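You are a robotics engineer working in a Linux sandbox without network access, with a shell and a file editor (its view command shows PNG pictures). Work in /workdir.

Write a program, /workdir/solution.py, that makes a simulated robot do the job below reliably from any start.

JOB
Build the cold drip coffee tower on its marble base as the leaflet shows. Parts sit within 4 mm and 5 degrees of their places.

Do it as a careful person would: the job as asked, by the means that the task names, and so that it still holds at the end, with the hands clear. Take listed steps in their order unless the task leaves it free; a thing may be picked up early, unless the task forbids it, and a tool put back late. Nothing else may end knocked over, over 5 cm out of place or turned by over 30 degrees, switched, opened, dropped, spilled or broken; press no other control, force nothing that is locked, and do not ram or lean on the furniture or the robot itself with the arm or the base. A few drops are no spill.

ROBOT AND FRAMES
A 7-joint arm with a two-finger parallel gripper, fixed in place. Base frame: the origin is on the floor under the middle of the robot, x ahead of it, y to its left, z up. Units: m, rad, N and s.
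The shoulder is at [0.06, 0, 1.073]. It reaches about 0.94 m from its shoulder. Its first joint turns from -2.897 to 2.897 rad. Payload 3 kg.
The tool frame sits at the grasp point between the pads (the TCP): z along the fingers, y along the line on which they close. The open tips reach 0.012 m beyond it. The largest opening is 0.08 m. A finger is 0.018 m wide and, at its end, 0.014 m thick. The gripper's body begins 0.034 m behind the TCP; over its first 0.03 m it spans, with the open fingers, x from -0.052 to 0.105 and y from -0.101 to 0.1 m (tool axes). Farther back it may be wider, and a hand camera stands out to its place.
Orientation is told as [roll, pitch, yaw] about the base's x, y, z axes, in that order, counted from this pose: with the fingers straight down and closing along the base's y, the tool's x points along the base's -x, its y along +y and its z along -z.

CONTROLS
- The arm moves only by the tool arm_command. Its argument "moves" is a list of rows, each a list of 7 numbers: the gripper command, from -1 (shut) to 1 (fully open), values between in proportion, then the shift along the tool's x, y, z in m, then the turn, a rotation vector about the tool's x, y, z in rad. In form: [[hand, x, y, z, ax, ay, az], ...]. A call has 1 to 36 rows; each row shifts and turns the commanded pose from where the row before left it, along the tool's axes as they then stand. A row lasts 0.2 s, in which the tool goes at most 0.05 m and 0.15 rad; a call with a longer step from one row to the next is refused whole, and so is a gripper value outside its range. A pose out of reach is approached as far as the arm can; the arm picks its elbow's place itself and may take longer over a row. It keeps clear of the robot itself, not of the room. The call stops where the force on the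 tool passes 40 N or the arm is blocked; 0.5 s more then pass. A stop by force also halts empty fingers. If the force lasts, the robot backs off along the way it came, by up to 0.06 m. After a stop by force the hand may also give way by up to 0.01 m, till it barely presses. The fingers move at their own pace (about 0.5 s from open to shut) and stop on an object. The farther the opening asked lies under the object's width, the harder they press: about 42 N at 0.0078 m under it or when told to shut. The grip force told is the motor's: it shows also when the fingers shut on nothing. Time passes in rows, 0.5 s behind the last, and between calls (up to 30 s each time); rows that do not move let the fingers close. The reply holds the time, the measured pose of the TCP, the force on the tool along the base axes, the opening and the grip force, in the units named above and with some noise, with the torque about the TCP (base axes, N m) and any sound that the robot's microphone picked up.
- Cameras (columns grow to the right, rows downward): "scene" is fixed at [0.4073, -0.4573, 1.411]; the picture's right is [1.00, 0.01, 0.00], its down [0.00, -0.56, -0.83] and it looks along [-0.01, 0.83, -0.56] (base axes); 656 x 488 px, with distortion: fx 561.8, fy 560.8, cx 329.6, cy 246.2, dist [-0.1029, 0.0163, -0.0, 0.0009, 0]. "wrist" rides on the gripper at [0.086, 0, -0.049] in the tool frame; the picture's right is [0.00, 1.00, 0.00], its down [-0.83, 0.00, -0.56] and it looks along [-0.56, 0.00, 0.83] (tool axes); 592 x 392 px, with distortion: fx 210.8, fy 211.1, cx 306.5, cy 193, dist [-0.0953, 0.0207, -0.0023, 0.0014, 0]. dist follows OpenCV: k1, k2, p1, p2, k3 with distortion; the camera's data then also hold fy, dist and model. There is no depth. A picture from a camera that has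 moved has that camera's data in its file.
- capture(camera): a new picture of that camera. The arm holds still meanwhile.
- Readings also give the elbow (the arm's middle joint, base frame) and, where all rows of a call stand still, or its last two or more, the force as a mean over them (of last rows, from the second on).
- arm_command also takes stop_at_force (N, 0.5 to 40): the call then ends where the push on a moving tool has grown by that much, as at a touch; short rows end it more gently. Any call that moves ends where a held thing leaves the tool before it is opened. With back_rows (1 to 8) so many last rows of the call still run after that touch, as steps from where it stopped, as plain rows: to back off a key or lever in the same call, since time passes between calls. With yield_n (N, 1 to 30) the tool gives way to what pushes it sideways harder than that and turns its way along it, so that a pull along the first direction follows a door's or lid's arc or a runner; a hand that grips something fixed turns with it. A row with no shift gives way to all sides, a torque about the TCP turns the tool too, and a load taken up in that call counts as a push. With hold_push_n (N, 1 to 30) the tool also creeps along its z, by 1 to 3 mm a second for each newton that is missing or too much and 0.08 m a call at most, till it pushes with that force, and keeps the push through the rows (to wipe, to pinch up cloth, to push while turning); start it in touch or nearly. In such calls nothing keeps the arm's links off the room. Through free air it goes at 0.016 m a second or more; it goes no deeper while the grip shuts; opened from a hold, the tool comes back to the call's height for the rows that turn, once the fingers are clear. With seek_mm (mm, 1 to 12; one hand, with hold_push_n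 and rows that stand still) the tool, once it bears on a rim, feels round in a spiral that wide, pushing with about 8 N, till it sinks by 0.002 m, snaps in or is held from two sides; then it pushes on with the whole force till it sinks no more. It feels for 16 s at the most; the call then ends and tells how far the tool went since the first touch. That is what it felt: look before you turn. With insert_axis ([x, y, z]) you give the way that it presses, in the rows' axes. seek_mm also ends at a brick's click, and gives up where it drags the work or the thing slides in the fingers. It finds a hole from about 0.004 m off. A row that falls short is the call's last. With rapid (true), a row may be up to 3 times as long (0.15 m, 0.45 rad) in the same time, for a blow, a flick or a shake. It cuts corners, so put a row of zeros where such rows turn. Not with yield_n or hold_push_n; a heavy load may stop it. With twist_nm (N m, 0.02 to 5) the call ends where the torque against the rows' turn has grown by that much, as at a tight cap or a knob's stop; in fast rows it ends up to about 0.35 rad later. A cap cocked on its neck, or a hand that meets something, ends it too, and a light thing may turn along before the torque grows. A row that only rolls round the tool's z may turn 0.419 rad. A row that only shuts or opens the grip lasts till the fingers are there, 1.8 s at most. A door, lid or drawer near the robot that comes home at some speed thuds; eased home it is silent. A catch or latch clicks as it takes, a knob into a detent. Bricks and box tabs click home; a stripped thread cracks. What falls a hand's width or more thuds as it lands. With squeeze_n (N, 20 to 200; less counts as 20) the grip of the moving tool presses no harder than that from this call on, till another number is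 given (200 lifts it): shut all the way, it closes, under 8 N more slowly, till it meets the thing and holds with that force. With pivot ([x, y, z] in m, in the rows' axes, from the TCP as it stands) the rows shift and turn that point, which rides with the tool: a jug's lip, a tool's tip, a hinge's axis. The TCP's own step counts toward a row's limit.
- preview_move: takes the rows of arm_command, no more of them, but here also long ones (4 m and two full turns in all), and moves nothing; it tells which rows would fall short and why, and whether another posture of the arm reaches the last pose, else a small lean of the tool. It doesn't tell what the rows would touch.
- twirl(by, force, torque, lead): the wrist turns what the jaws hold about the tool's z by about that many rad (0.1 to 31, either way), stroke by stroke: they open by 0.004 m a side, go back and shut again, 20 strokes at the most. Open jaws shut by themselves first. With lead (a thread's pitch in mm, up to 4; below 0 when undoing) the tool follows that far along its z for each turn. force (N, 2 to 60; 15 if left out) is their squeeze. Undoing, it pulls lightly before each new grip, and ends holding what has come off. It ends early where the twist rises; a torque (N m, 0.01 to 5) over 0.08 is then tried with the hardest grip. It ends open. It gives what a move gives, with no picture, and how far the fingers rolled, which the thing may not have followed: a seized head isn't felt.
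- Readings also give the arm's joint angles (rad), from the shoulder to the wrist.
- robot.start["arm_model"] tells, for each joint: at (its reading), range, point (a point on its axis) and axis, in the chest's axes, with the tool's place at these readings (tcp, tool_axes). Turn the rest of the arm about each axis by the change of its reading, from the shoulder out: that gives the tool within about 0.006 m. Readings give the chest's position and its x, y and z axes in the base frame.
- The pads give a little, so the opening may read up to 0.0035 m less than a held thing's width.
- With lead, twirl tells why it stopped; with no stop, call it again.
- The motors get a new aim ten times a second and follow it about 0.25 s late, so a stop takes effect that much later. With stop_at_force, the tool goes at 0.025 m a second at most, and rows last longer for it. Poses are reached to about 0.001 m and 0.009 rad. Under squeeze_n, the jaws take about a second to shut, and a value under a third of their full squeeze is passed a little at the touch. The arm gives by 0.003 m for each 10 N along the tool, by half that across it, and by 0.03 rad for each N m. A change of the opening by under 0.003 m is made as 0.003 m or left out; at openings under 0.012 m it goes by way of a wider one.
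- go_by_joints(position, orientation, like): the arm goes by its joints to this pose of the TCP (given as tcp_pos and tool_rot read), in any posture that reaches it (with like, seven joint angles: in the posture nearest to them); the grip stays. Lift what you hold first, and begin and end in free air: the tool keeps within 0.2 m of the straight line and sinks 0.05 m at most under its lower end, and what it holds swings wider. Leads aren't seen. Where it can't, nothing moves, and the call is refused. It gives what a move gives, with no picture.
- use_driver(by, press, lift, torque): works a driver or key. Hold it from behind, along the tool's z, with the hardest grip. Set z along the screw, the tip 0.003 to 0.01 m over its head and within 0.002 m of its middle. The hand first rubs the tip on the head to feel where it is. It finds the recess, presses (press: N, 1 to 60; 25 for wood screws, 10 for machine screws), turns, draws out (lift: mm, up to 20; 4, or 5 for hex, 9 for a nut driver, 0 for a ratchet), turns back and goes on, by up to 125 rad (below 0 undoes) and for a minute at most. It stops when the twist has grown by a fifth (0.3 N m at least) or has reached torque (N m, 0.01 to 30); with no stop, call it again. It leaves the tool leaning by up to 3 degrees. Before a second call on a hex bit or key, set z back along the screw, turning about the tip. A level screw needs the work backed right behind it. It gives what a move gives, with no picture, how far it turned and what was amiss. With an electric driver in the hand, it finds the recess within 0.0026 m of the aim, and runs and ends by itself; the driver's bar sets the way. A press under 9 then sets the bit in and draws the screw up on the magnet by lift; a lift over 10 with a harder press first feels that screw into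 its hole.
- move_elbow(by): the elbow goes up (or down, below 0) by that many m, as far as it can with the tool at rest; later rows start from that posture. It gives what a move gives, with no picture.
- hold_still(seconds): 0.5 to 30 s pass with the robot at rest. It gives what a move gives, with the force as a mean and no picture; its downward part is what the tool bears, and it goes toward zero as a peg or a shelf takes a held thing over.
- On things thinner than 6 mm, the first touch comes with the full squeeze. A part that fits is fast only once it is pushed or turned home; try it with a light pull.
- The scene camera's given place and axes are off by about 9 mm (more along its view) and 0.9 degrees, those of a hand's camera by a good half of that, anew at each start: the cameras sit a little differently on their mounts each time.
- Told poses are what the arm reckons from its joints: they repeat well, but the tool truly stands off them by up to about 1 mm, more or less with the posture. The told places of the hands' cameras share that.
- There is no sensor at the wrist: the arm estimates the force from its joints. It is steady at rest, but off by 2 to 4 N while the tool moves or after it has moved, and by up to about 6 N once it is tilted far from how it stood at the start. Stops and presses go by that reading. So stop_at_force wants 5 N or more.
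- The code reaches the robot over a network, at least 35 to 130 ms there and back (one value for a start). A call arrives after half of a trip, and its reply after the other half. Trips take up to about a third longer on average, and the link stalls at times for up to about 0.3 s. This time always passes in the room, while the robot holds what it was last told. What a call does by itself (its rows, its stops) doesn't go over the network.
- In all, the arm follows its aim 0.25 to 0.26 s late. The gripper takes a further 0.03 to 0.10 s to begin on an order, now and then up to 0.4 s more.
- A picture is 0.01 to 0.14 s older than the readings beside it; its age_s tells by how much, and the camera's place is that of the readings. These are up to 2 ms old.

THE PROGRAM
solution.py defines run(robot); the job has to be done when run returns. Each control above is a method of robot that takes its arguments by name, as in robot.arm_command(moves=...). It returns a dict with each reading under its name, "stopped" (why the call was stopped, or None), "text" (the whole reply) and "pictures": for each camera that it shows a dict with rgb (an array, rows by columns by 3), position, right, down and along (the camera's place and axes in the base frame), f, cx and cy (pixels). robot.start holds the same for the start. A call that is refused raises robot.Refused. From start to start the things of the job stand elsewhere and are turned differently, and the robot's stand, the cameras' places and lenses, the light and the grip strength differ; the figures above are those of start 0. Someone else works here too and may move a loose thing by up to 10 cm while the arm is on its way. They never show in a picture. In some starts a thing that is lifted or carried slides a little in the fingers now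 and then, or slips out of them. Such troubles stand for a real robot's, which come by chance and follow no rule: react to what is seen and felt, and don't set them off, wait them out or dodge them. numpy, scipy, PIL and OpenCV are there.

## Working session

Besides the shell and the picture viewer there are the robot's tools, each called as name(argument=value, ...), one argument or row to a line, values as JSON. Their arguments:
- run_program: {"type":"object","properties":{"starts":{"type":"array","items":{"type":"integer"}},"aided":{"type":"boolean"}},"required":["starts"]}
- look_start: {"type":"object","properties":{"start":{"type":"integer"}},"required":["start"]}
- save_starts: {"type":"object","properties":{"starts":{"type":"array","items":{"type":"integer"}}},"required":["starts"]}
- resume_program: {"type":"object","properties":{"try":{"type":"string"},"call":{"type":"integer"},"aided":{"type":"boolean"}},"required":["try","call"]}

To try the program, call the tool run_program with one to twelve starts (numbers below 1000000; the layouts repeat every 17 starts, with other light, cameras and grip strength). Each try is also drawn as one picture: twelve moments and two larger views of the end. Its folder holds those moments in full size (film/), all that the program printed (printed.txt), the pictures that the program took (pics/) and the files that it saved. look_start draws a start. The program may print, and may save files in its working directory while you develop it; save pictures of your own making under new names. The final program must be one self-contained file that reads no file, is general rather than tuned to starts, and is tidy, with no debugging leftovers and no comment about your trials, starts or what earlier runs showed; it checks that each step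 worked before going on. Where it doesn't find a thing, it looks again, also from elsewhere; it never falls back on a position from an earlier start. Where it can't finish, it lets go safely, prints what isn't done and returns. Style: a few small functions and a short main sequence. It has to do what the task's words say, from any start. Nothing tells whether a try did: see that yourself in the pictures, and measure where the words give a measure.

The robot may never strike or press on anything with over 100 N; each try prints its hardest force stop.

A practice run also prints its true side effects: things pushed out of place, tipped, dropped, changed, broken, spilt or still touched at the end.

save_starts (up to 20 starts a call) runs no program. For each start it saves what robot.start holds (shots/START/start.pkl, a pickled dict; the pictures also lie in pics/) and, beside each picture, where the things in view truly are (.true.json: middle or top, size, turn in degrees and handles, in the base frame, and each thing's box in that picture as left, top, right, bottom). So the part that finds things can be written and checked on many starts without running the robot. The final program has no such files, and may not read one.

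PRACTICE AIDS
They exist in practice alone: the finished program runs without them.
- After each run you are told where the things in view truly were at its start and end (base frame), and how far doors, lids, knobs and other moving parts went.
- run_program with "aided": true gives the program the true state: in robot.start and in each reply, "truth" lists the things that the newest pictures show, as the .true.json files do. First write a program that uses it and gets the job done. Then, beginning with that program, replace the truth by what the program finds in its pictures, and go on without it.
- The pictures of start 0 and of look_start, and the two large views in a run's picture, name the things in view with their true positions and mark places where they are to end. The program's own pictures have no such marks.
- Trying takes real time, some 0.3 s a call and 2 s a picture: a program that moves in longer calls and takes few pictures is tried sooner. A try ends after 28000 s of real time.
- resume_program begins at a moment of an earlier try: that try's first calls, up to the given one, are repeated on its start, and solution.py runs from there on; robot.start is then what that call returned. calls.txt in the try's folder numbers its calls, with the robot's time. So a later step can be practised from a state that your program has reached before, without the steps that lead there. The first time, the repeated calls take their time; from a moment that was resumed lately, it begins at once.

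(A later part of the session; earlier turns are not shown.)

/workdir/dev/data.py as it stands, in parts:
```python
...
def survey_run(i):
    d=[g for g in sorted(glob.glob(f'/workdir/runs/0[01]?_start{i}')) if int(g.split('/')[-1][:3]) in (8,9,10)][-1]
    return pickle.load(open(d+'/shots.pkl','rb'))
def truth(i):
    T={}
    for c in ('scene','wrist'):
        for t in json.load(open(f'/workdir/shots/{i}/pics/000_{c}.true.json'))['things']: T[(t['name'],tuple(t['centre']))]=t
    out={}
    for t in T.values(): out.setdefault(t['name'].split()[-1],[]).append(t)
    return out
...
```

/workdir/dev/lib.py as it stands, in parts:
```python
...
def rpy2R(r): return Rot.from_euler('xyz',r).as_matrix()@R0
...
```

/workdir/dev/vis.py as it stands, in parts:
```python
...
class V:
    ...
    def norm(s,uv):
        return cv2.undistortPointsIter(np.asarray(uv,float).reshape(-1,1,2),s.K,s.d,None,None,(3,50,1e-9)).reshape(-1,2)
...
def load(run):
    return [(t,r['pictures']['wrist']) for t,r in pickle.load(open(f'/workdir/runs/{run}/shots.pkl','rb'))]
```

run_program(
  starts=[0],
  aided=true,
)

```text
start 0: the program ran to its end; ended at 25 s after 22 calls; force stops 0; side effects: none; picture: runs/011_start0/film.png
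truly, at the start (base frame, m): marble tower base middle [0.429, 0.436, 0.758], turned 84.0 degrees; walnut post middle [0.692, 0.449, 0.81], turned -44.0 degrees; walnut post middle [0.728, 0.414, 0.81], turned -44.0 degrees; walnut post middle [0.764, 0.38, 0.81], turned -44.0 degrees; walnut post middle [0.8, 0.345, 0.81], turned -44.0 degrees; walnut ring shelf middle [0.711, 0.231, 0.746], turned -44.0 degrees; brass finial middle [0.497, 0.609, 0.766], turned -16.0 degrees; walnut ring shelf middle [0.583, 0.196, 0.746], turned -44.0 degrees; brass finial middle [0.583, 0.343, 0.766], turned 32.0 degrees; small glass carafe middle [0.329, 0.614, 0.781], turned 41.0 degrees; glass grounds cup middle [0.582, 0.562, 0.776], turned -130.0 degrees; steel filter disc middle [0.127, 0.609, 0.768], turned 70.0 degrees; white drip dish middle [0.22, 0.523, 0.749], turned 168.0 degrees; glass water bowl middle [0.424, 0.693, 0.782], turned -37.0 degrees; red valve needle middle [0.745, 0.323, 0.775], turned -44.0 degrees; walnut tower lid middle [0.224, 0.674, 0.756], turned -40.0 degrees
truly, at the end (base frame, m): marble tower base middle [0.429, 0.436, 0.758], turned 84.0 degrees; walnut post middle [0.692, 0.449, 0.81], turned -44.0 degrees; walnut post middle [0.728, 0.414, 0.81], turned -44.0 degrees; walnut post middle [0.764, 0.38, 0.81], turned -44.0 degrees; walnut post middle [0.8, 0.345, 0.81], turned -44.0 degrees; walnut ring shelf middle [0.711, 0.231, 0.746], turned -44.0 degrees; brass finial middle [0.497, 0.609, 0.766], turned -16.0 degrees; walnut ring shelf middle [0.583, 0.196, 0.746], turned -44.0 degrees; brass finial middle [0.583, 0.343, 0.766], turned 32.0 degrees; small glass carafe middle [0.329, 0.614, 0.781], turned 41.0 degrees; glass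 grounds cup middle [0.582, 0.562, 0.776], turned -130.0 degrees; steel filter disc middle [0.127, 0.609, 0.768], turned 70.0 degrees; white drip dish middle [0.22, 0.523, 0.749], turned 168.0 degrees; glass water bowl middle [0.424, 0.693, 0.782], turned -37.0 degrees; red valve needle middle [0.745, 0.323, 0.775], turned -44.0 degrees; walnut tower lid middle [0.224, 0.674, 0.756], turned -40.0 degrees
[ 0.4033 -0.0019  0.98  ] -0.005534703232295088
```

```bash
cd /workdir/dev && python -c "
from data import *
S=pickle.load(open('../runs/011_start0/shots.pkl','rb'))
ims=[r['pictures']['scene']['rgb'][:400,100:656,::-1] for tag,r in S]
cv2.imwrite('../tmp/a.png',np.vstack([np.hstack(ims[i:i+3]) for i in (0,3,6)]))
"
```

```text
(no output)
```

View /workdir/tmp/a.png

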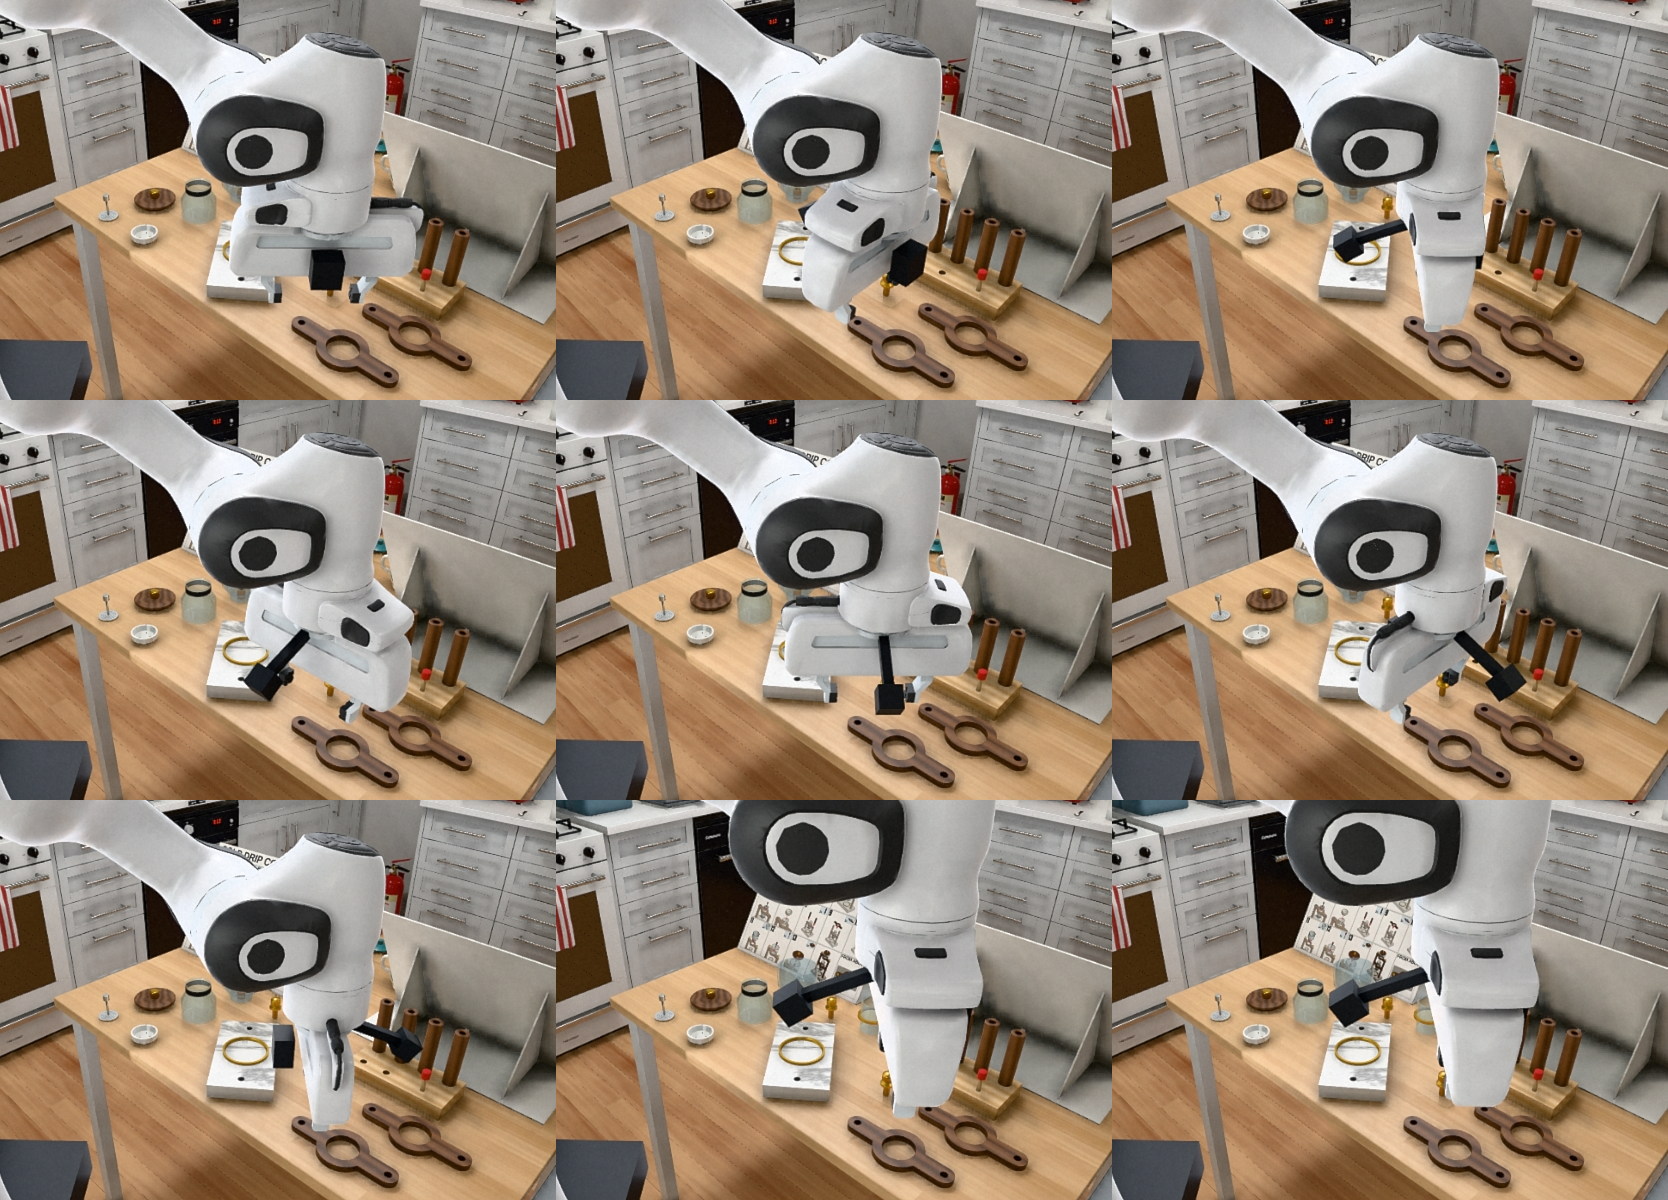

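```bash
cd /workdir/dev && cat > core.py <<'EOF'
import cv2
import numpy as np
from scipy.spatial.transform import Rotation
np.set_printoptions(precision=4,suppress=True,linewidth=200)
MM=0.001
TABLE=0.74
def frame(p=(0,0,0),R=np.eye(3)):
    T=np.eye(4); T[:3,:3]=R; T[:3,3]=p; return T
def twist(d): return frame(d[:3],Rotation.from_rotvec(d[3:6]).as_matrix())
def upright(p,yaw=0.): return twist([*p,0,0,yaw])
def out_of(T,P): return P@T[:3,:3].T+T[:3,3]
def into(T,P): return (P-T[:3,3])@T[:3,:3]
def unit(v): return v/np.maximum(np.linalg.norm(v,axis=-1,keepdims=True),1e-12)
inv=np.linalg.inv
class View:
    mount=np.eye(4)
    def __init__(s,pic):
        s.pic=pic
        R=Rotation.from_matrix(np.c_[pic['right'],pic['down'],pic['along']]).as_matrix()
        s.told=frame(pic['position'],R)
        s.rgb=pic['rgb'].astype(np.float32)
        soft=cv2.GaussianBlur(s.rgb,(0,0),0.5)
        s.gx,s.gy=(cv2.Scharr(soft,-1,*d)/32 for d in ((1,0),(0,1)))
    @property
    def T(s): return s.told@s.mount
    def project(s,P):
        q=into(s.T,P); z=np.maximum(q[...,2],1e-3); x,y=q[...,0]/z,q[...,1]/z
        k1,k2,p1,p2,_=s.pic['dist']; r=x*x+y*y; g=1+k1*r+k2*r*r
        u=x*g+2*p1*x*y+p2*(r+2*x*x); v=y*g+p1*(r+2*y*y)+2*p2*x*y
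        return np.stack([s.pic['f']*u+s.pic['cx'],s.pic['fy']*v+s.pic['cy']],-1)
    def inframe(s,uv,m=3):
        h,w=s.rgb.shape[:2]; return (uv[...,0]>m)&(uv[...,0]<w-1-m)&(uv[...,1]>m)&(uv[...,1]<h-1-m)
def sample(img,uv): return cv2.remap(img,uv.astype(np.float32),None,cv2.INTER_CUBIC)
def circle(r,z,x=0.,n=48):
    a=np.linspace(0,2*np.pi,n,endpoint=False); c,s=np.cos(a),np.sin(a)
    return np.c_[x+r*c,r*s,z+0*a,-s,c,0*a]
def line(a,b,n=20):
    a,b=np.array(a,float),np.array(b,float); t=(np.arange(n)+.5)/n
    return np.c_[a+t[:,None]*(b-a),np.tile(unit(b-a),(n,1))]
def scan(view,P,D,span):
    uv=view.project(P)
    J=np.stack([view.project(P+d)-uv for d in np.eye(3)*1e-5],-1)/1e-5
    t=unit(np.einsum('nij,nj->ni',J,D)); n=t[:,::-1]*[1,-1]
    s=np.arange(-span,span+.1,.5)
    at=uv[:,None]+s[:,None]*n[:,None]
    gx,gy=sample(view.gx,at),sample(view.gy,at)
    across,along=(np.linalg.norm(gx*d[:,:1,None]+gy*d[:,1:,None],axis=2) for d in (n,t))
    return s,across,along,np.einsum('ni,nij->nj',n,J),uv,n
def peaks(s,e,f,width,floor=3):
    l,c,r=e[:,:-2],e[:,1:-1],e[:,2:]
    pos=s[1:-1]+.25*(r-l)/np.maximum(2*c-l-r,1e-6)
    w=(c>l)&(c>=r)&(c>1.5*f[:,1:-1])
    st=c**2/(c**2+floor**2)*np.sqrt(c/(c.max(1,keepdims=True)+1e-6))
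    v=w*st*np.exp(-.5*np.clip(pos/width,-9,9)**2)
    k=v.argmax(1); i=np.arange(len(e))
    return np.where(w[i,k],pos[i,k],0),(w*st)[i,k]
def draw(view,P,k=3,pad=25,col=(255,0,255)):
    uv=view.project(P); uv=uv[view.inframe(uv,0)]
    lo=np.maximum(uv.min(0)-pad,0).astype(int); hi=(uv.max(0)+pad).astype(int)
    im=cv2.resize(np.ascontiguousarray(view.pic['rgb'][lo[1]:hi[1],lo[0]:hi[0],::-1]),None,fx=k,fy=k,interpolation=cv2.INTER_CUBIC)
    for p in (uv-lo+.5)*k-.5: cv2.circle(im,(int(p[0]*16),int(p[1]*16)),12,col,-1,cv2.LINE_AA,4)
    return im
def sheet(ims,cols,size=440):
    out=[]
    for im in ims:
        f=size/max(im.shape[:2]); im=cv2.resize(im,None,fx=f,fy=f,interpolation=cv2.INTER_AREA if f<1 else cv2.INTER_CUBIC)[:size,:size]
        b=np.zeros((size,size,3),np.uint8); b[:im.shape[0],:im.shape[1]]=im; out.append(b)
    while len(out)%cols: out.append(out[0]*0)
    return np.vstack([np.hstack(out[i:i+cols]) for i in range(0,len(out),cols)])
EOF
cat > c1.py <<'EOF'
from core import *
from data import survey_run,truth
import pickle
def base_edges(q):
    ri,ro,zr,rh,zh,xh,a,b,zt=q
    C=[circle(ri,zr,n=64),circle(ro,zr,n=64),circle(rh,zh,xh,24),circle(rh,zh,-xh,24)]
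    cs=np.array([[a,b,zt],[-a,b,zt],[-a,-b,zt],[a,-b,zt]])
    C+=[line(cs[i],cs[(i+1)%4],20) for i in range(4)]
    return np.vstack(C)
q0=np.array([40.5,47,36,6.25,28,85,110,60,28])*MM
def calib(views,T,q=q0,free=False):
    View.mount=np.eye(4); q=q.copy()
    for width in (8,8,5,3,2,1,1,.7,.7,.7):
        A=[];Y=[];W=[]
        for v in views:
            E=base_edges(q); P=out_of(T,E[:,:3]); D=E[:,3:]@T[:3,:3].T
            s,e,f,g,uv,n=scan(v,P,D,2*width+1)
            y,w=peaks(s,e,f,width); w=w*v.inframe(uv)*(uv[:,1]<255)
            C=v.T
            J=[g@T[:3,:3],np.cross(P-T[:3,3],g)@T[:3,:3],-g@C[:3,:3],-np.cross(P-C[:3,3],g)@C[:3,:3]]
            J+=[np.stack([((base_edges(q+d*1e-5)[:,:3]-E[:,:3])/1e-5*(g@T[:3,:3])).sum(1) for d in np.eye(len(q))],1)]
            A.append(np.hstack(J));Y.append(y);W.append(w)
        A,Y,W=np.vstack(A),np.hstack(Y),np.hstack(W)
        sig=np.r_[.01,.01,.01,1e-6,1e-6,.1,[.003]*3,[.01]*3,[1e-3 if free and width<3 else 1e-9]*9]; sig[12+4]=1e-9
        d=np.zeros(21)
        for it in range(6):
            w=W/(1+((Y-A@d)/(.5*width))**2)
            d=np.linalg.solve(A.T@(A*w[:,None])/.5**2+np.diag(sig**-2.),A.T@(w*Y)/.5**2)
        T=T@twist(d[:6]); View.mount=View.mount@twist(d[6:12]); q=q+d[12:]
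    r=(Y-A@d)[W>.3]
    return T,q,np.median(abs(r))
if __name__=='__main__':
  Q=[]
  for i in range(17):
    S=survey_run(i); b=truth(i)['base'][0]
    views=[View(r['pictures']['wrist']) for t,r in S if t=='cal']
    T0=upright([*b['centre'][:2],TABLE],np.radians(b['yaw']))
    T,q,r=calib(views,T0,free=True); Q.append(q)
    M=View.mount
    print(i,(T[:3,3]-T0[:3,3]).round(4)*1e3,(M[:3,3]*1e3).round(1),(Rotation.from_matrix(M[:3,:3]).as_rotvec()*1e3).round(1),(q*1e3).round(1),round(r,2))
    if i==0: cv2.imwrite('../tmp/a.png',sheet([draw(v,out_of(T,base_edges(q)[:,:3])) for v in views[:2]],2,850))
  print(np.median(Q,0)*1e3)
EOF
python c1.py
```

```text
0 [-0.2 -0.4  0.6] [ 1.6  0.7 -2.2] [-3.1 -5.6  8. ] [ 40.9  45.3  34.1   6.1  28.   85.5 110.5  60.2  28.1] 0.12
1 [0.4 0.  0.1] [ 1.5  1.6 -4.7] [-6.5 10.8  4.2] [ 40.7  45.   34.    5.8  28.   85.4 110.6  60.4  28. ] 0.17
2 [-0.1  0.  -0.6] [ 2.5 -0.2 -3.9] [ -8.3   1.9 -11.1] [ 40.8  45.3  34.1   6.1  28.   85.5 110.6  60.3  28. ] 0.12
3 [-0.5  0.2  0.1] [ 3.4  5.3 -1.8] [1.6 3.3 8.4] [ 38.8  44.2  32.9   5.4  28.   83.6 108.4  59.3  27.7] 0.18
4 [-0.3 -0.9  1.4] [ 0.3  2.8 -7.8] [-5.  13.9 -0.6] [ 40.7  45.4  34.4   6.2  28.   85.8 110.9  60.4  28. ] 0.18
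5 [-1.4  0.2 -0.4] [-0.6  0.7 -9. ] [-3.5 -8.4  7.3] [ 40.2  44.6  33.8   5.7  28.   84.5 109.5  59.7  27.9] 0.17
6 [ 0.1  0.5 -1.3] [-4.6 -5.9  3.4] [-10.3   7.4   1.1] [ 39.9  44.4  34.    5.9  28.   83.9 108.5  59.2  28. ] 0.18
7 [ 0.2 -0.5  0.6] [-3.9 -0.4 -8.9] [-10.    5.8   2. ] [ 41.   45.2  34.2   5.9  28.   85.7 110.9  60.4  28.1] 0.14
8 [-0.4  0.6 -0.5] [0.5 2.6 5.5] [-3.8  4.9 -1.5] [ 40.8  45.   34.    6.   28.   85.2 110.2  60.   28. ] 0.13
9 [ 0.1  0.1 -0.2] [ 4.3 -1.8  3.3] [-2.3 -4.7 -2.7] [ 40.6  45.1  33.8   5.8  28.   85.2 110.4  60.2  27.8] 0.19
10 [ 0.5  0.  -0.3] [ 3.8  5.2 -2. ] [ 0.5 20.  -1.5] [ 40.7  44.9  33.8   6.   28.   85.  109.9  59.9  28. ] 0.13
11 [ 0.1 -0.  -0.1] [ -0.6   4.1 -11.6] [6.1 3.4 7.6] [ 40.5  45.   34.1   6.   28.   85.2 110.3  60.1  28. ] 0.14
12 [0.1 0.6 0.3] [-0.1  0.1 -4. ] [ -4.8  -3.8 -10.3] [ 40.6  44.9  34.    5.9  28.   85.  109.9  60.   27.9] 0.13
13 [-1.4  1.2  1.5] [ 2.6 -2.2  5. ] [-0.5  4.5 -0.5] [ 40.6  45.   34.    5.9  28.   85.  110.1  60.   28. ] 0.23
14 [-0.4  0.7  0.8] [-3.4 -2.7 -4.3] [-6.8  3.2 -0.8] [ 40.5  44.9  33.8   5.8  28.   85.1 110.2  60.1  27.9] 0.16
15 [-0.2  0.5  0.5] [2.8 3.4 6.2] [-4.  -9.5 -2.4] [ 40.4  44.7  34.1   6.   28.   84.5 109.3  59.6  28. ] 0.18
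16 [-0.1 -0.6 -0.3] [2.4 1.4 9.9] [ -0.6  14.3 -11.1] [ 40.7  45.   33.9   5.8  28.   85.3 110.5  60.3  27.9] 0.19
[ 40.5942  45.027   33.9816   5.9342  28.      85.2085 110.2348  60.1221  27.9941]
```

View /workdir/tmp/a.png

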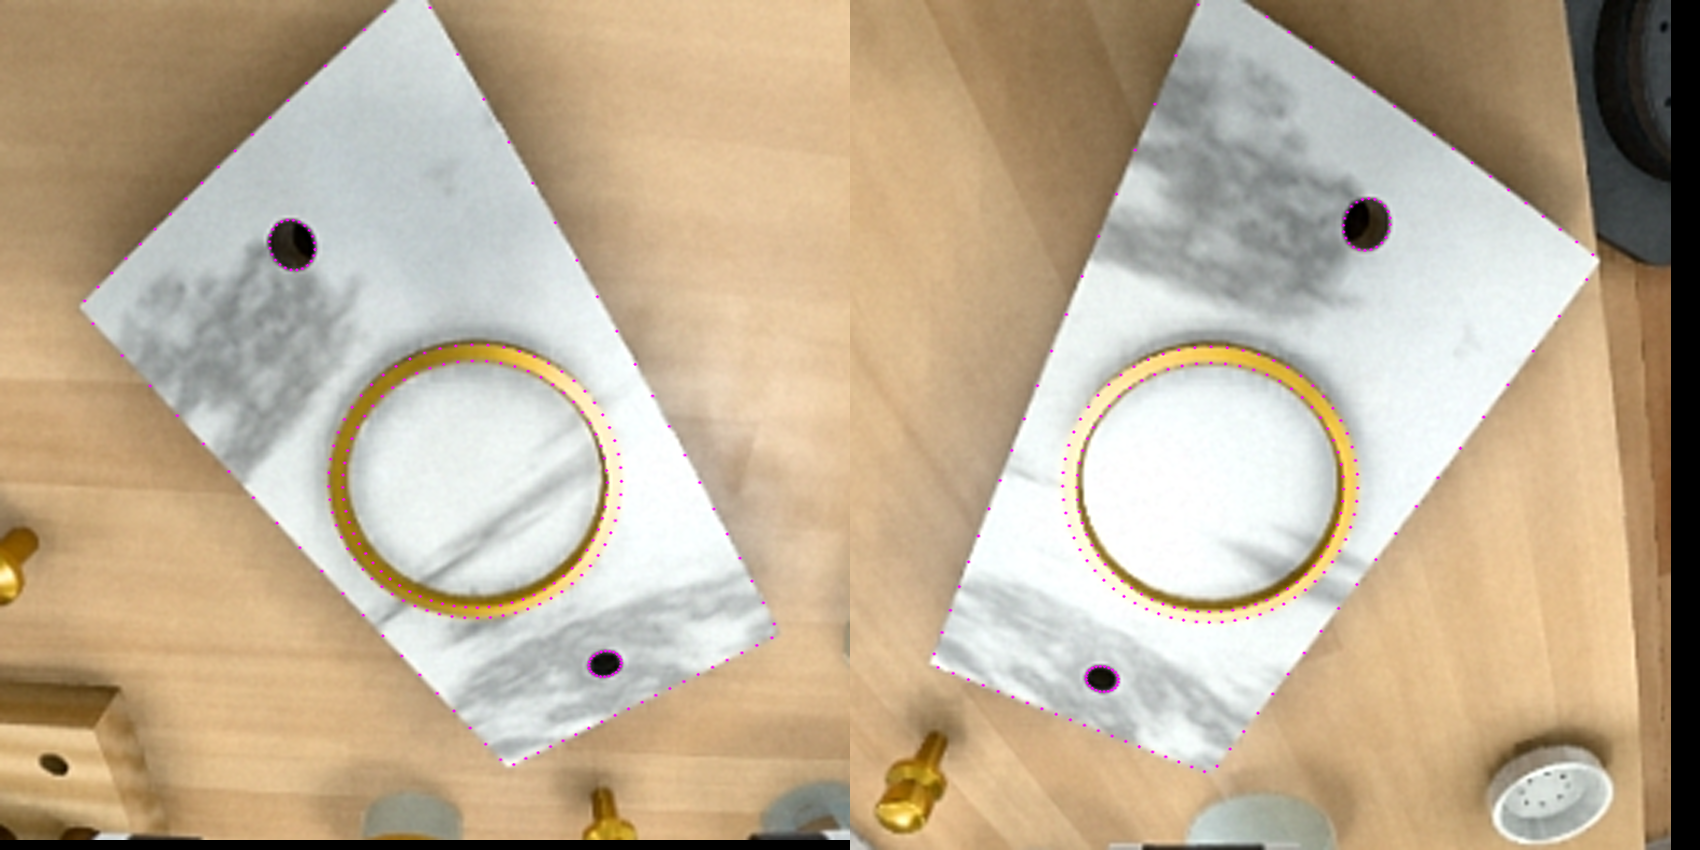

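```bash
cd /workdir/dev && cat > c2.py <<'EOF'
from c1 import *
from lib import rpy2R
q1=np.array([40.5,45,36,6.05,30,85,110,60,30])*MM
ims=[];Ms={}
for i in range(17):
    S=[r for t,r in survey_run(i) if t=='cal']; b=truth(i)['base'][0]
    views=[View(r['pictures']['wrist']) for r in S]
    T0=upright([*b['centre'][:2],TABLE],np.radians(b['yaw']))
    T,q,r=calib(views,T0,q1); M=View.mount; Ms[i]=M
    tool=frame(S[0]['state']['tcp_pos'],rpy2R(S[0]['state']['tool_rot'])); N=inv(tool)@views[0].told
    print(i,(T[:3,3]-T0[:3,3]).round(4)*1e3,(M[:3,3]*1e3).round(1),(Rotation.from_matrix(M[:3,:3]).as_rotvec()*1e3).round(1),round(r,2),N[:3,3]*1e3,N[:3,2],views[0].pic['f'],views[0].rgb.shape)
    if i in (0,2,4,9,10,16):
      for k in (0,1,2):
        r=S[k]; v=views[k]; tool=v.told@inv(N)
        w=r['width']/2
        y,z=np.meshgrid(np.arange(-20,25,.1)*MM+w,np.arange(20,-25,-.1)*MM)
        im=sample(v.pic['rgb'],v.project(out_of(tool,np.stack([y*0+.009,y,z],-1))))[...,::-1].copy()
        im=(255*(im/255.)**.6).astype(np.uint8)
        im[::50,::5]=(0,0,255); im[::5,::50]=(0,0,255); im[200,:]=(0,255,0); im[:,200]=(0,255,0)
        ims.append(im)
pickle.dump(Ms,open('mounts.pkl','wb'))
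cv2.imwrite('../tmp/a.png',sheet(ims[:12],4,450))
EOF
python c2.py
```

```text
0 [-0.2 -0.4 -1.6] [ 1.6  0.2 -0.8] [-3.5 -5.3  7.1] 0.15 [ 86.0344   0.353  -47.5992] [-0.5616  0.0003  0.8274] 210.8 (392, 592, 3)
1 [ 0.3 -0.  -2.2] [ 1.6  1.2 -3.4] [-6.7 10.8  4. ] 0.24 [ 85.9695   0.4492 -47.6267] [-0.5632 -0.0014  0.8263] 210.8 (392, 592, 3)
2 [-0.1  0.  -2.9] [ 2.4 -0.7 -2.5] [ -8.8   2.4 -11.5] 0.13 [ 85.3763  -0.0005 -47.0708] [-0.5621 -0.0008  0.8271] 210.8 (392, 592, 3)
3 [-0.5  0.2 -1.5] [ 3.9  5.7 -5.7] [-0.4  0.6 11.1] 0.32 [ 86.3528  -0.1695 -47.7416] [-0.5625  0.0001  0.8268] 210.8 (392, 592, 3)
4 [-0.4 -0.8 -0.9] [ 0.2  2.2 -5.6] [-5.5 14.9 -1.5] 0.19 [ 86.0815   0.217  -47.1718] [-0.562  -0.0003  0.8271] 210.8 (392, 592, 3)
5 [-1.4  0.2 -2.4] [ -0.4   0.8 -10.3] [-4.1 -9.3  7.7] 0.23 [ 86.155    0.3847 -47.2019] [-0.5613 -0.0003  0.8276] 210.8 (392, 592, 3)
6 [ 0.2  0.5 -2.6] [-4.6 -4.9  0. ] [-9.5  7.3  0.7] 0.22 [ 85.6509  -0.1275 -47.357 ] [-0.5626 -0.0001  0.8267] 210.8 (392, 592, 3)
7 [ 0.1 -0.5 -1.8] [-3.9 -1.3 -6.9] [-11.3   6.6   0.3] 0.19 [ 85.9362   0.0502 -47.7424] [-0.5621 -0.0015  0.827 ] 210.8 (392, 592, 3)
8 [-0.4  0.6 -2.6] [0.5 2.4 6. ] [-4.   4.9 -1.2] 0.16 [ 85.7361   0.3191 -46.943 ] [-0.5624  0.0004  0.8269] 210.8 (392, 592, 3)
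9 [ 0.1  0.1 -2.7] [ 4.4 -2.2  4.3] [-2.9 -5.  -2.8] 0.23 [ 86.1761  -0.4161 -47.3015] [-0.5628 -0.0009  0.8266] 210.8 (392, 592, 3)
10 [ 0.5  0.  -2.4] [ 3.8  5.2 -2.2] [ 0.5 20.1 -1.4] 0.16 [ 86.3535  -0.0667 -47.7136] [-0.5629 -0.0004  0.8265] 210.8 (392, 592, 3)
11 [ 0.1 -0.  -2.2] [ -0.5   3.9 -11. ] [5.8 3.2 7.8] 0.15 [ 85.9981  -0.3672 -47.156 ] [-0.5636 -0.0014  0.8261] 210.8 (392, 592, 3)
12 [ 0.1  0.6 -1.8] [-0.2  0.  -4.1] [ -5.   -3.4 -10.6] 0.17 [ 86.1153  -0.3272 -47.1007] [-0.5621 -0.0005  0.8271] 210.8 (392, 592, 3)
13 [-1.3  1.2 -0.6] [ 2.6 -2.2  5.1] [-0.5  4.4 -0.3] 0.23 [ 85.9109   0.3035 -47.3432] [-0.5626 -0.0007  0.8267] 210.8 (392, 592, 3)
14 [-0.3  0.7 -1.5] [-3.5 -2.9 -3.9] [-7.5  3.7 -1.2] 0.23 [ 86.2659   0.1181 -46.7593] [-0.5625  0.0006  0.8268] 210.8 (392, 592, 3)
15 [-0.3  0.5 -1.2] [2.8 3.8 4.6] [-4.1 -9.4 -2.9] 0.2 [ 86.2031   0.3932 -47.2445] [-0.5613  0.0019  0.8276] 210.8 (392, 592, 3)
16 [-0.1 -0.5 -2.7] [ 2.3  0.8 10.9] [ -2.   15.1 -12.2] 0.26 [ 86.1483   0.6323 -47.2738] [-0.5621 -0.0007  0.8271] 210.8 (392, 592, 3)
```

View /workdir/tmp/a.png

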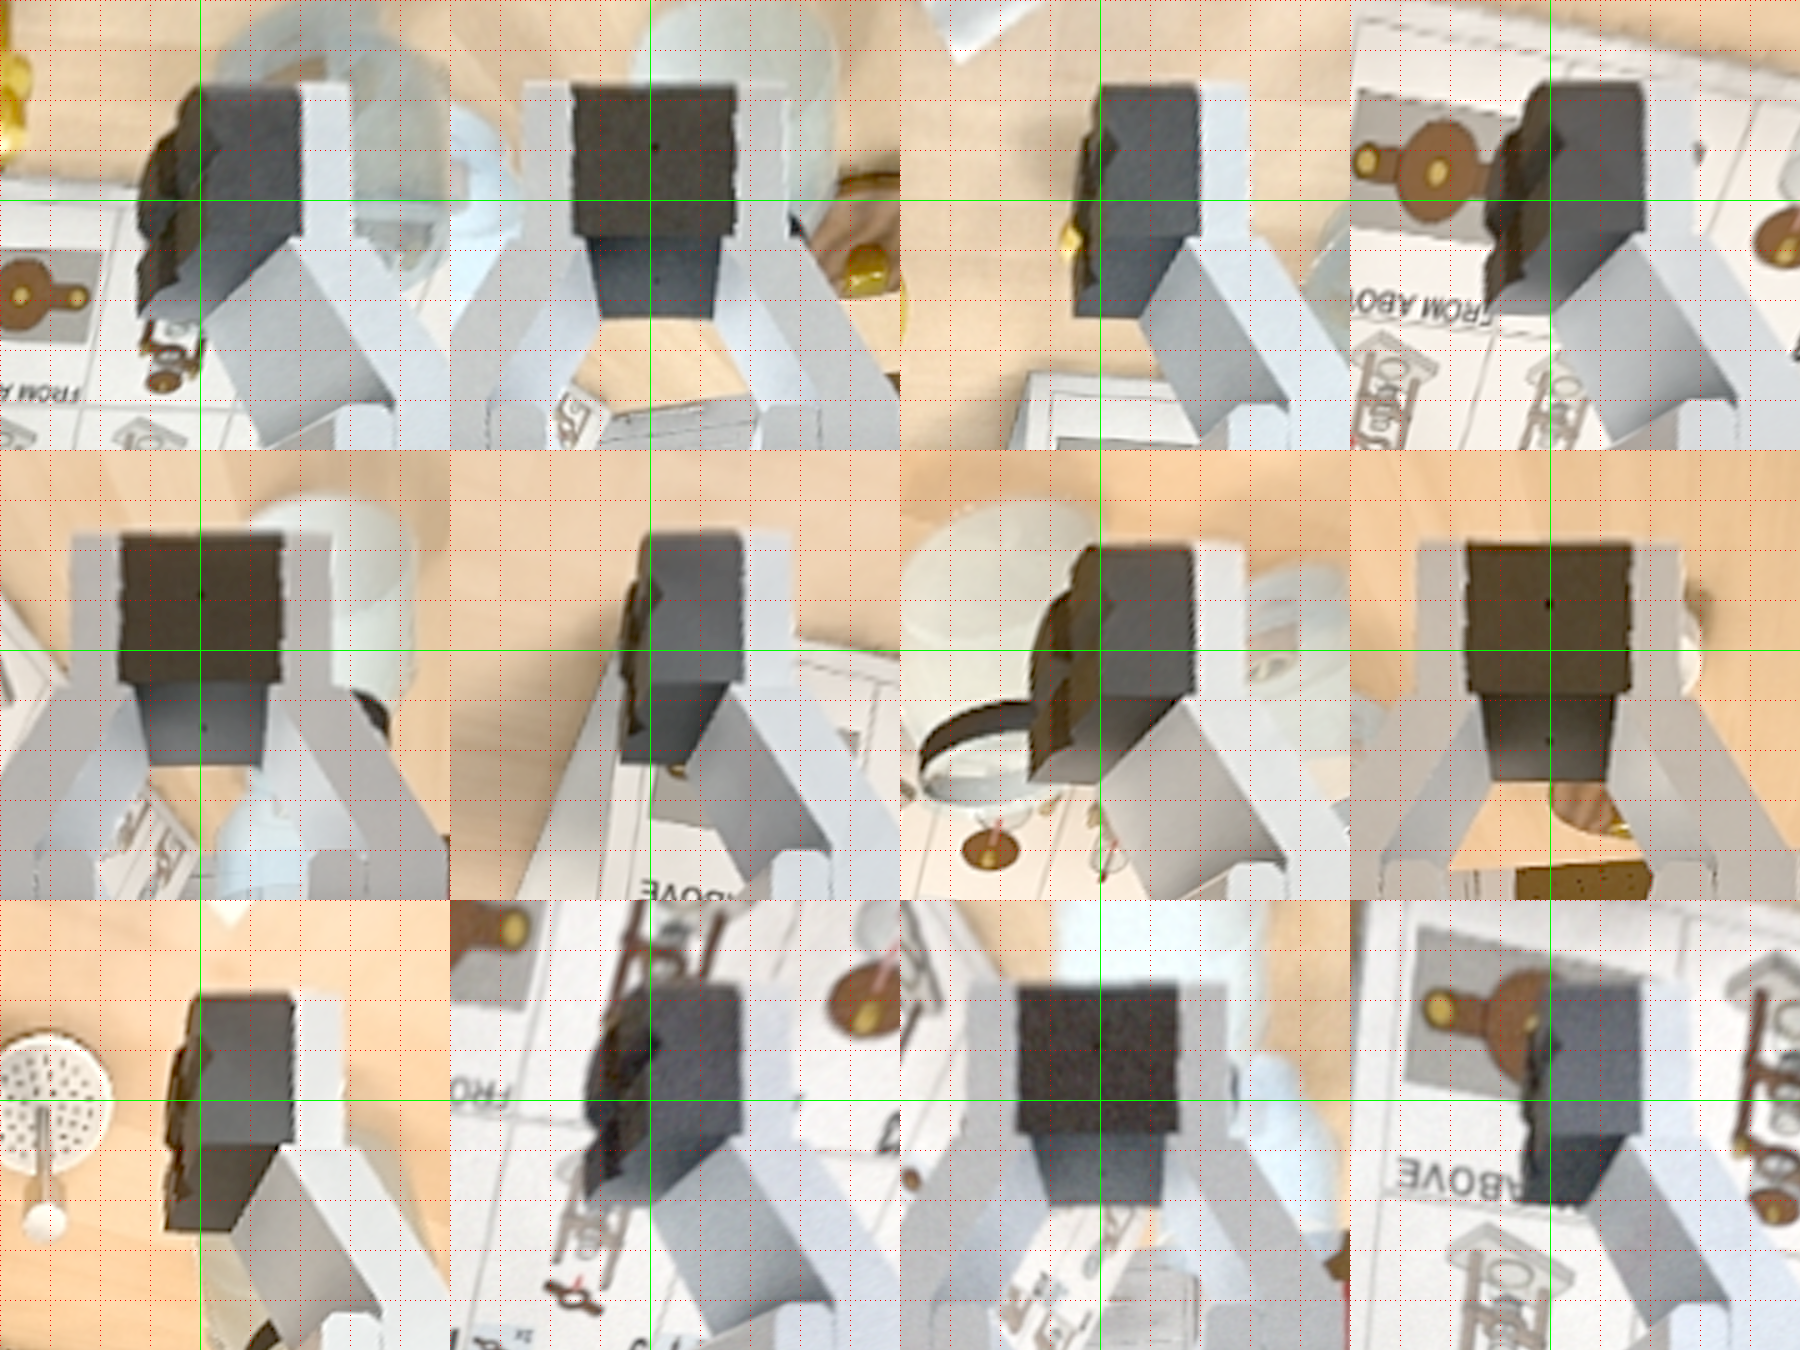

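```bash
cd /workdir/dev && cat > c3.py <<'EOF'
from c1 import *
from lib import rpy2R
for i in range(0,17,4):
    s=pickle.load(open(f'../shots/{i}/start.pkl','rb')); v=View(s['pictures']['wrist'])
    N=inv(frame(s['tcp_pos'],rpy2R(s['tool_rot'])))@v.told; print(i,N[:3,3]*1e3,N[:3,2],N[:3,0], v.pic['position'],v.pic['along'].tolist())
    for t,r in survey_run(i):
        if t=='cal':
            v=View(r['pictures']['wrist']); s=r['state']
            N=inv(frame(s['tcp_pos'],rpy2R(s['tool_rot'])))@v.told; print('   ',N[:3,3]*1e3,N[:3,2],v.pic['age_s'],s['tcp_pos'],s['gripper_width'])
print(r['text'])
EOF
python c3.py
```

```text
0 [ 86.2008   0.2326 -47.5006] [-0.5622  0.0007  0.827 ] [ 0.0006  1.     -0.0004] [-0.0585  0.3803  1.1353] [0.5622, -0.0021, -0.8271]
    [ 86.0344   0.353  -47.5992] [-0.5616  0.0003  0.8274] 0.04 [0.4294, 0.436, 0.9201] 0.0799
    [ 85.7073   0.1121 -47.3005] [-0.5618 -0.0007  0.8272] 0.021 [0.429, 0.4361, 0.9204] 0.0
    [ 85.3528   0.0698 -47.404 ] [-0.5629 -0.0001  0.8265] 0.024 [0.4675, 0.4817, 0.9207] 0.0399
    [ 86.2248  -0.0469 -47.4288] [-0.5625  0.0021  0.8268] 0.038 [0.4292, 0.4365, 0.9205] 0.0
    [ 86.1945   0.4014 -47.4981] [-0.5623 -0.0006  0.827 ] 0.042 [0.384, 0.3825, 0.9204] 0.0799
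4 [ 85.7     -0.2956 -47.7995] [-0.562   0.0003  0.8271] [-0.0008  1.     -0.0009] [0.2603 0.4394 1.1338] [0.562, -0.0013, -0.8271]
    [ 86.0815   0.217  -47.1718] [-0.562  -0.0003  0.8271] 0.039 [0.4411, 0.1156, 0.9203] 0.08
    [ 86.1534   0.096  -47.645 ] [-0.5622 -0.0008  0.827 ] 0.047 [0.4411, 0.1161, 0.9198] 0.0
    [ 85.621   -0.5302 -47.7275] [-0.5619 -0.0006  0.8272] 0.046 [0.4986, 0.1336, 0.9194] 0.04
    [ 85.1467  -0.2445 -47.7006] [-0.5619 -0.0005  0.8272] 0.042 [0.441, 0.1164, 0.92] 0.0
    [ 86.4536   0.4343 -48.0652] [-0.5619 -0.0017  0.8272] 0.027 [0.3743, 0.0951, 0.9196] 0.0793
8 [ 86.1   0.4 -47. ] [-0.5615  0.0007  0.8275] [ 0.0006  1.     -0.0004] [0.3207 0.2648 1.1042] [0.5615, 0.0007, -0.8274]
    [ 85.7361   0.3191 -46.943 ] [-0.5624  0.0004  0.8269] 0.02 [0.3688, 0.5773, 0.92] 0.0801
    [ 85.6587  -0.0313 -47.2726] [-0.5621 -0.      0.8271] 0.036 [0.3687, 0.5774, 0.9199] 0.0
    [ 85.1017   0.471  -47.4263] [-0.5616  0.0017  0.8274] 0.041 [0.3968, 0.63, 0.9199] 0.04
    [ 86.1179   0.2578 -47.2272] [-0.5617  0.0002  0.8273] 0.023 [0.3689, 0.577, 0.9203] 0.0
    [ 85.963    0.4339 -47.1213] [-0.5619  0.0005  0.8272] 0.019 [0.3355, 0.5155, 0.92] 0.0798
12 [ 86.2  -0.5 -46.9] [-0.5621  0.0007  0.8271] [-0.0003  1.     -0.001 ] [0.3121 0.3508 1.1277] [0.5621, 0.0006, -0.8271]
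    [ 86.1153  -0.3272 -47.1007] [-0.5621 -0.0005  0.8271] 0.049 [0.6295, 0.0356, 0.9196] 0.08
    [ 86.6673  -0.1077 -46.9537] [-0.5632 -0.0005  0.8263] 0.021 [0.6297, 0.0356, 0.9206] 0.0
    [ 84.839   -0.6708 -46.8662] [-0.5617 -0.0018  0.8273] 0.05 [0.6889, 0.0396, 0.9209] 0.04
    [ 85.7455  -0.1294 -46.9722] [-0.5618 -0.002   0.8273] 0.039 [0.6293, 0.0358, 0.9196] 0.0
    [ 86.1243  -0.6827 -46.7281] [-0.5621 -0.0006  0.827 ] 0.03 [0.56, 0.0305, 0.9196] 0.08
16 [ 86.0949   0.028  -47.2279] [-0.5627 -0.0011  0.8267] [0.0001 1.     0.0014] [0.0963 0.3284 1.0587] [0.561, -0.0023, -0.8278]
    [ 86.1483   0.6323 -47.2738] [-0.5621 -0.0007  0.8271] 0.09 [0.6065, 0.1399, 0.92] 0.0799
    [ 85.8343   0.6275 -47.5291] [-0.5624 -0.0003  0.8269] 0.1 [0.6071, 0.1405, 0.9201] 0.0
    [ 85.2048  -0.1208 -47.2714] [-0.5615  0.0002  0.8275] 0.119 [0.6639, 0.1562, 0.9207] 0.0399
    [ 86.3613   0.2554 -47.6543] [-0.5632 -0.0008  0.8263] 0.105 [0.6063, 0.1411, 0.9202] 0.0
    [ 86.48    -0.0805 -48.1496] [-0.5611  0.0001  0.8277] 0.115 [0.5385, 0.1235, 0.92] 0.0799
taken
```

```bash
cd /workdir/dev && cat > h1.py <<'EOF'
from c1 import *
import sys
View.mount=pickle.load(open('mounts.pkl','rb'))[2]
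S=pickle.load(open('../runs/005_start2/shots.pkl','rb'))[:13]+pickle.load(open('../runs/006_start2/shots.pkl','rb'))+pickle.load(open('../runs/004_start2/shots.pkl','rb'))
print([t for t,r in S])
views=[View(r['pictures']['wrist']) for t,r in S]
T=truth(2)
for k,v in T.items():
    for t in v: print(k,t['centre'],t['size'],t['foot_top_z'],sorted(round(np.linalg.norm(x.T[:3,3]-t['centre']),2) for x in views)[:8])
EOF
python h1.py; cat mer.py
```

```text
['shelf', 'shelf', 'needle', 'needle', 'needle', 'finial', 'post', 'post', 'base', 'base', 'base', 'finial', 'finial', 'cup', 'cup', 'cup', 'disc', 'disc', 'dish', 'dish', 'lid', 'lid', 'carafe', 'carafe', 'carafe', 'bowl', 'bowl', 'bowl', 'grip', 'grip', 'grip', 'grip', 'grip', 'cal', 'cal', 'cal', 'cal', 'cal', 'cal', 'cal', 'cal', 'cal', 'cal']
base [0.563, 0.122, 0.758] [0.22, 0.12, 0.036] [0.74, 0.776] [np.float64(0.15), np.float64(0.15), np.float64(0.15), np.float64(0.21), np.float64(0.23), np.float64(0.23), np.float64(0.25), np.float64(0.26)]
post [0.657, -0.055, 0.81] [0.026, 0.026, 0.136] [0.742, 0.878] [np.float64(0.15), np.float64(0.17), np.float64(0.17), np.float64(0.19), np.float64(0.2), np.float64(0.22), np.float64(0.25), np.float64(0.25)]
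post [0.657, -0.105, 0.81] [0.026, 0.026, 0.136] [0.742, 0.878] [np.float64(0.15), np.float64(0.18), np.float64(0.19), np.float64(0.2), np.float64(0.2), np.float64(0.22), np.float64(0.23), np.float64(0.25)]
post [0.657, -0.155, 0.81] [0.026, 0.026, 0.136] [0.742, 0.878] [np.float64(0.16), np.float64(0.19), np.float64(0.2), np.float64(0.2), np.float64(0.22), np.float64(0.22), np.float64(0.23), np.float64(0.24)]
post [0.657, -0.205, 0.81] [0.026, 0.026, 0.136] [0.742, 0.878] [np.float64(0.19), np.float64(0.19), np.float64(0.21), np.float64(0.22), np.float64(0.22), np.float64(0.23), np.float64(0.24), np.float64(0.27)]
shelf [0.513, -0.177, 0.746] [0.204, 0.086, 0.012] [0.74, 0.752] [np.float64(0.13), np.float64(0.15), np.float64(0.15), np.float64(0.15), np.float64(0.17), np.float64(0.18), np.float64(0.25), np.float64(0.26)]
shelf [0.408, -0.104, 0.746] [0.204, 0.086, 0.012] [0.74, 0.752] [np.float64(0.14), np.float64(0.14), np.float64(0.17), np.float64(0.19), np.float64(0.2), np.float64(0.21), np.float64(0.23), np.float64(0.26)]
finial [0.457, 0.176, 0.766] [0.026, 0.026, 0.052] [0.74, 0.792] [np.float64(0.13), np.float64(0.13), np.float64(0.14), np.float64(0.16), np.float64(0.16), np.float64(0.18), np.float64(0.18), np.float64(0.19)]
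finial [0.603, -0.105, 0.768] [0.026, 0.026, 0.052] [0.742, 0.794] [np.float64(0.15), np.float64(0.18), np.float64(0.18), np.float64(0.2), np.float64(0.2), np.float64(0.21), np.float64(0.22), np.float64(0.22)]
carafe [0.577, 0.354, 0.781] [0.078, 0.078, 0.082] [0.74, 0.822] [np.float64(0.12), np.float64(0.14), np.float64(0.15), np.float64(0.15), np.float64(0.18), np.float64(0.19), np.float64(0.19), np.float64(0.19)]
cup [0.378, 0.116, 0.776] [0.065, 0.065, 0.072] [0.74, 0.812] [np.float64(0.12), np.float64(0.13), np.float64(0.13), np.float64(0.14), np.float64(0.15), np.float64(0.18), np.float64(0.18), np.float64(0.19)]
disc [0.413, 0.291, 0.768] [0.045, 0.045, 0.057] [0.74, 0.797] [np.float64(0.09), np.float64(0.1), np.float64(0.11), np.float64(0.14), np.float64(0.16), np.float64(0.16), np.float64(0.18), np.float64(0.18)]
dish [0.383, 0.439, 0.749] [0.056, 0.056, 0.018] [0.74, 0.758] [np.float64(0.12), np.float64(0.13), np.float64(0.13), np.float64(0.13), np.float64(0.14), np.float64(0.14), np.float64(0.15), np.float64(0.19)]
bowl [0.617, 0.529, 0.782] [0.092, 0.092, 0.085] [0.74, 0.825] [np.float64(0.14), np.float64(0.16), np.float64(0.19), np.float64(0.22), np.float64(0.24), np.float64(0.25), np.float64(0.26), np.float64(0.28)]
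needle [0.603, -0.18, 0.775] [0.016, 0.016, 0.071] [0.74, 0.811] [np.float64(0.16), np.float64(0.17), np.float64(0.18), np.float64(0.18), np.float64(0.19), np.float64(0.2), np.float64(0.22), np.float64(0.27)]
lid [0.442, 0.558, 0.756] [0.096, 0.096, 0.032] [0.74, 0.772] [np.float64(0.13), np.float64(0.17), np.float64(0.18), np.float64(0.2), np.float64(0.2), np.float64(0.21), np.float64(0.22), np.float64(0.23)]
from vis import *
import sys,json
cal=np.load('cal2.npy')
T={}
for t in json.load(open('../shots/2/pics/000_scene.true.json'))['things']: T.setdefault(t['name'].split()[-1],[]).append(np.array(t['centre']))
S=load('005_start2')[:13]+load('006_start2')
def mer(v,c,half=0.055,z0=0.725,z1=0.845,res=0.0002):
    d=c[:2]-v.c[:2]; d/=np.linalg.norm(d); e=np.array([d[1],-d[0]])
    A,Z=np.meshgrid(np.arange(-half,half,res),np.arange(z1,z0,-res))
    im=v.warp(np.stack([c[0]+A*e[0],c[1]+A*e[1],Z],-1))[...,::-1].copy()
    for z in np.arange(0.74,z1,0.01):
        y=int((z1-z)/res); cv2.line(im,(0,y),(25,y),(255,0,0),1); cv2.line(im,(int(half/res)-4,y),(int(half/res)+4,y),(255,0,0),1); cv2.putText(im,f'{(z-0.74)*1000:.0f}',(26,y+4),0,0.4,(255,0,0),1)
    for a in np.arange(-0.05,0.051,0.01):
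        x=int((a+half)/res); cv2.line(im,(x,0),(x,12),(255,0,0),1)
    return im
if __name__=='__main__':
    for i,(t,p) in enumerate(S): print(i,t,p['position'])
    L=[mer(V(S[i][1],cal),T[n][k]) for i,n,k in ((3,'needle',0),(12,'finial',0),(14,'cup',0),(17,'disc',0),(19,'dish',0),(21,'lid',0),(23,'carafe',0),(26,'bowl',0))]
    cv2.imwrite('../tmp/a.png',np.vstack([np.hstack(L[:4]),np.hstack(L[4:])]))
```

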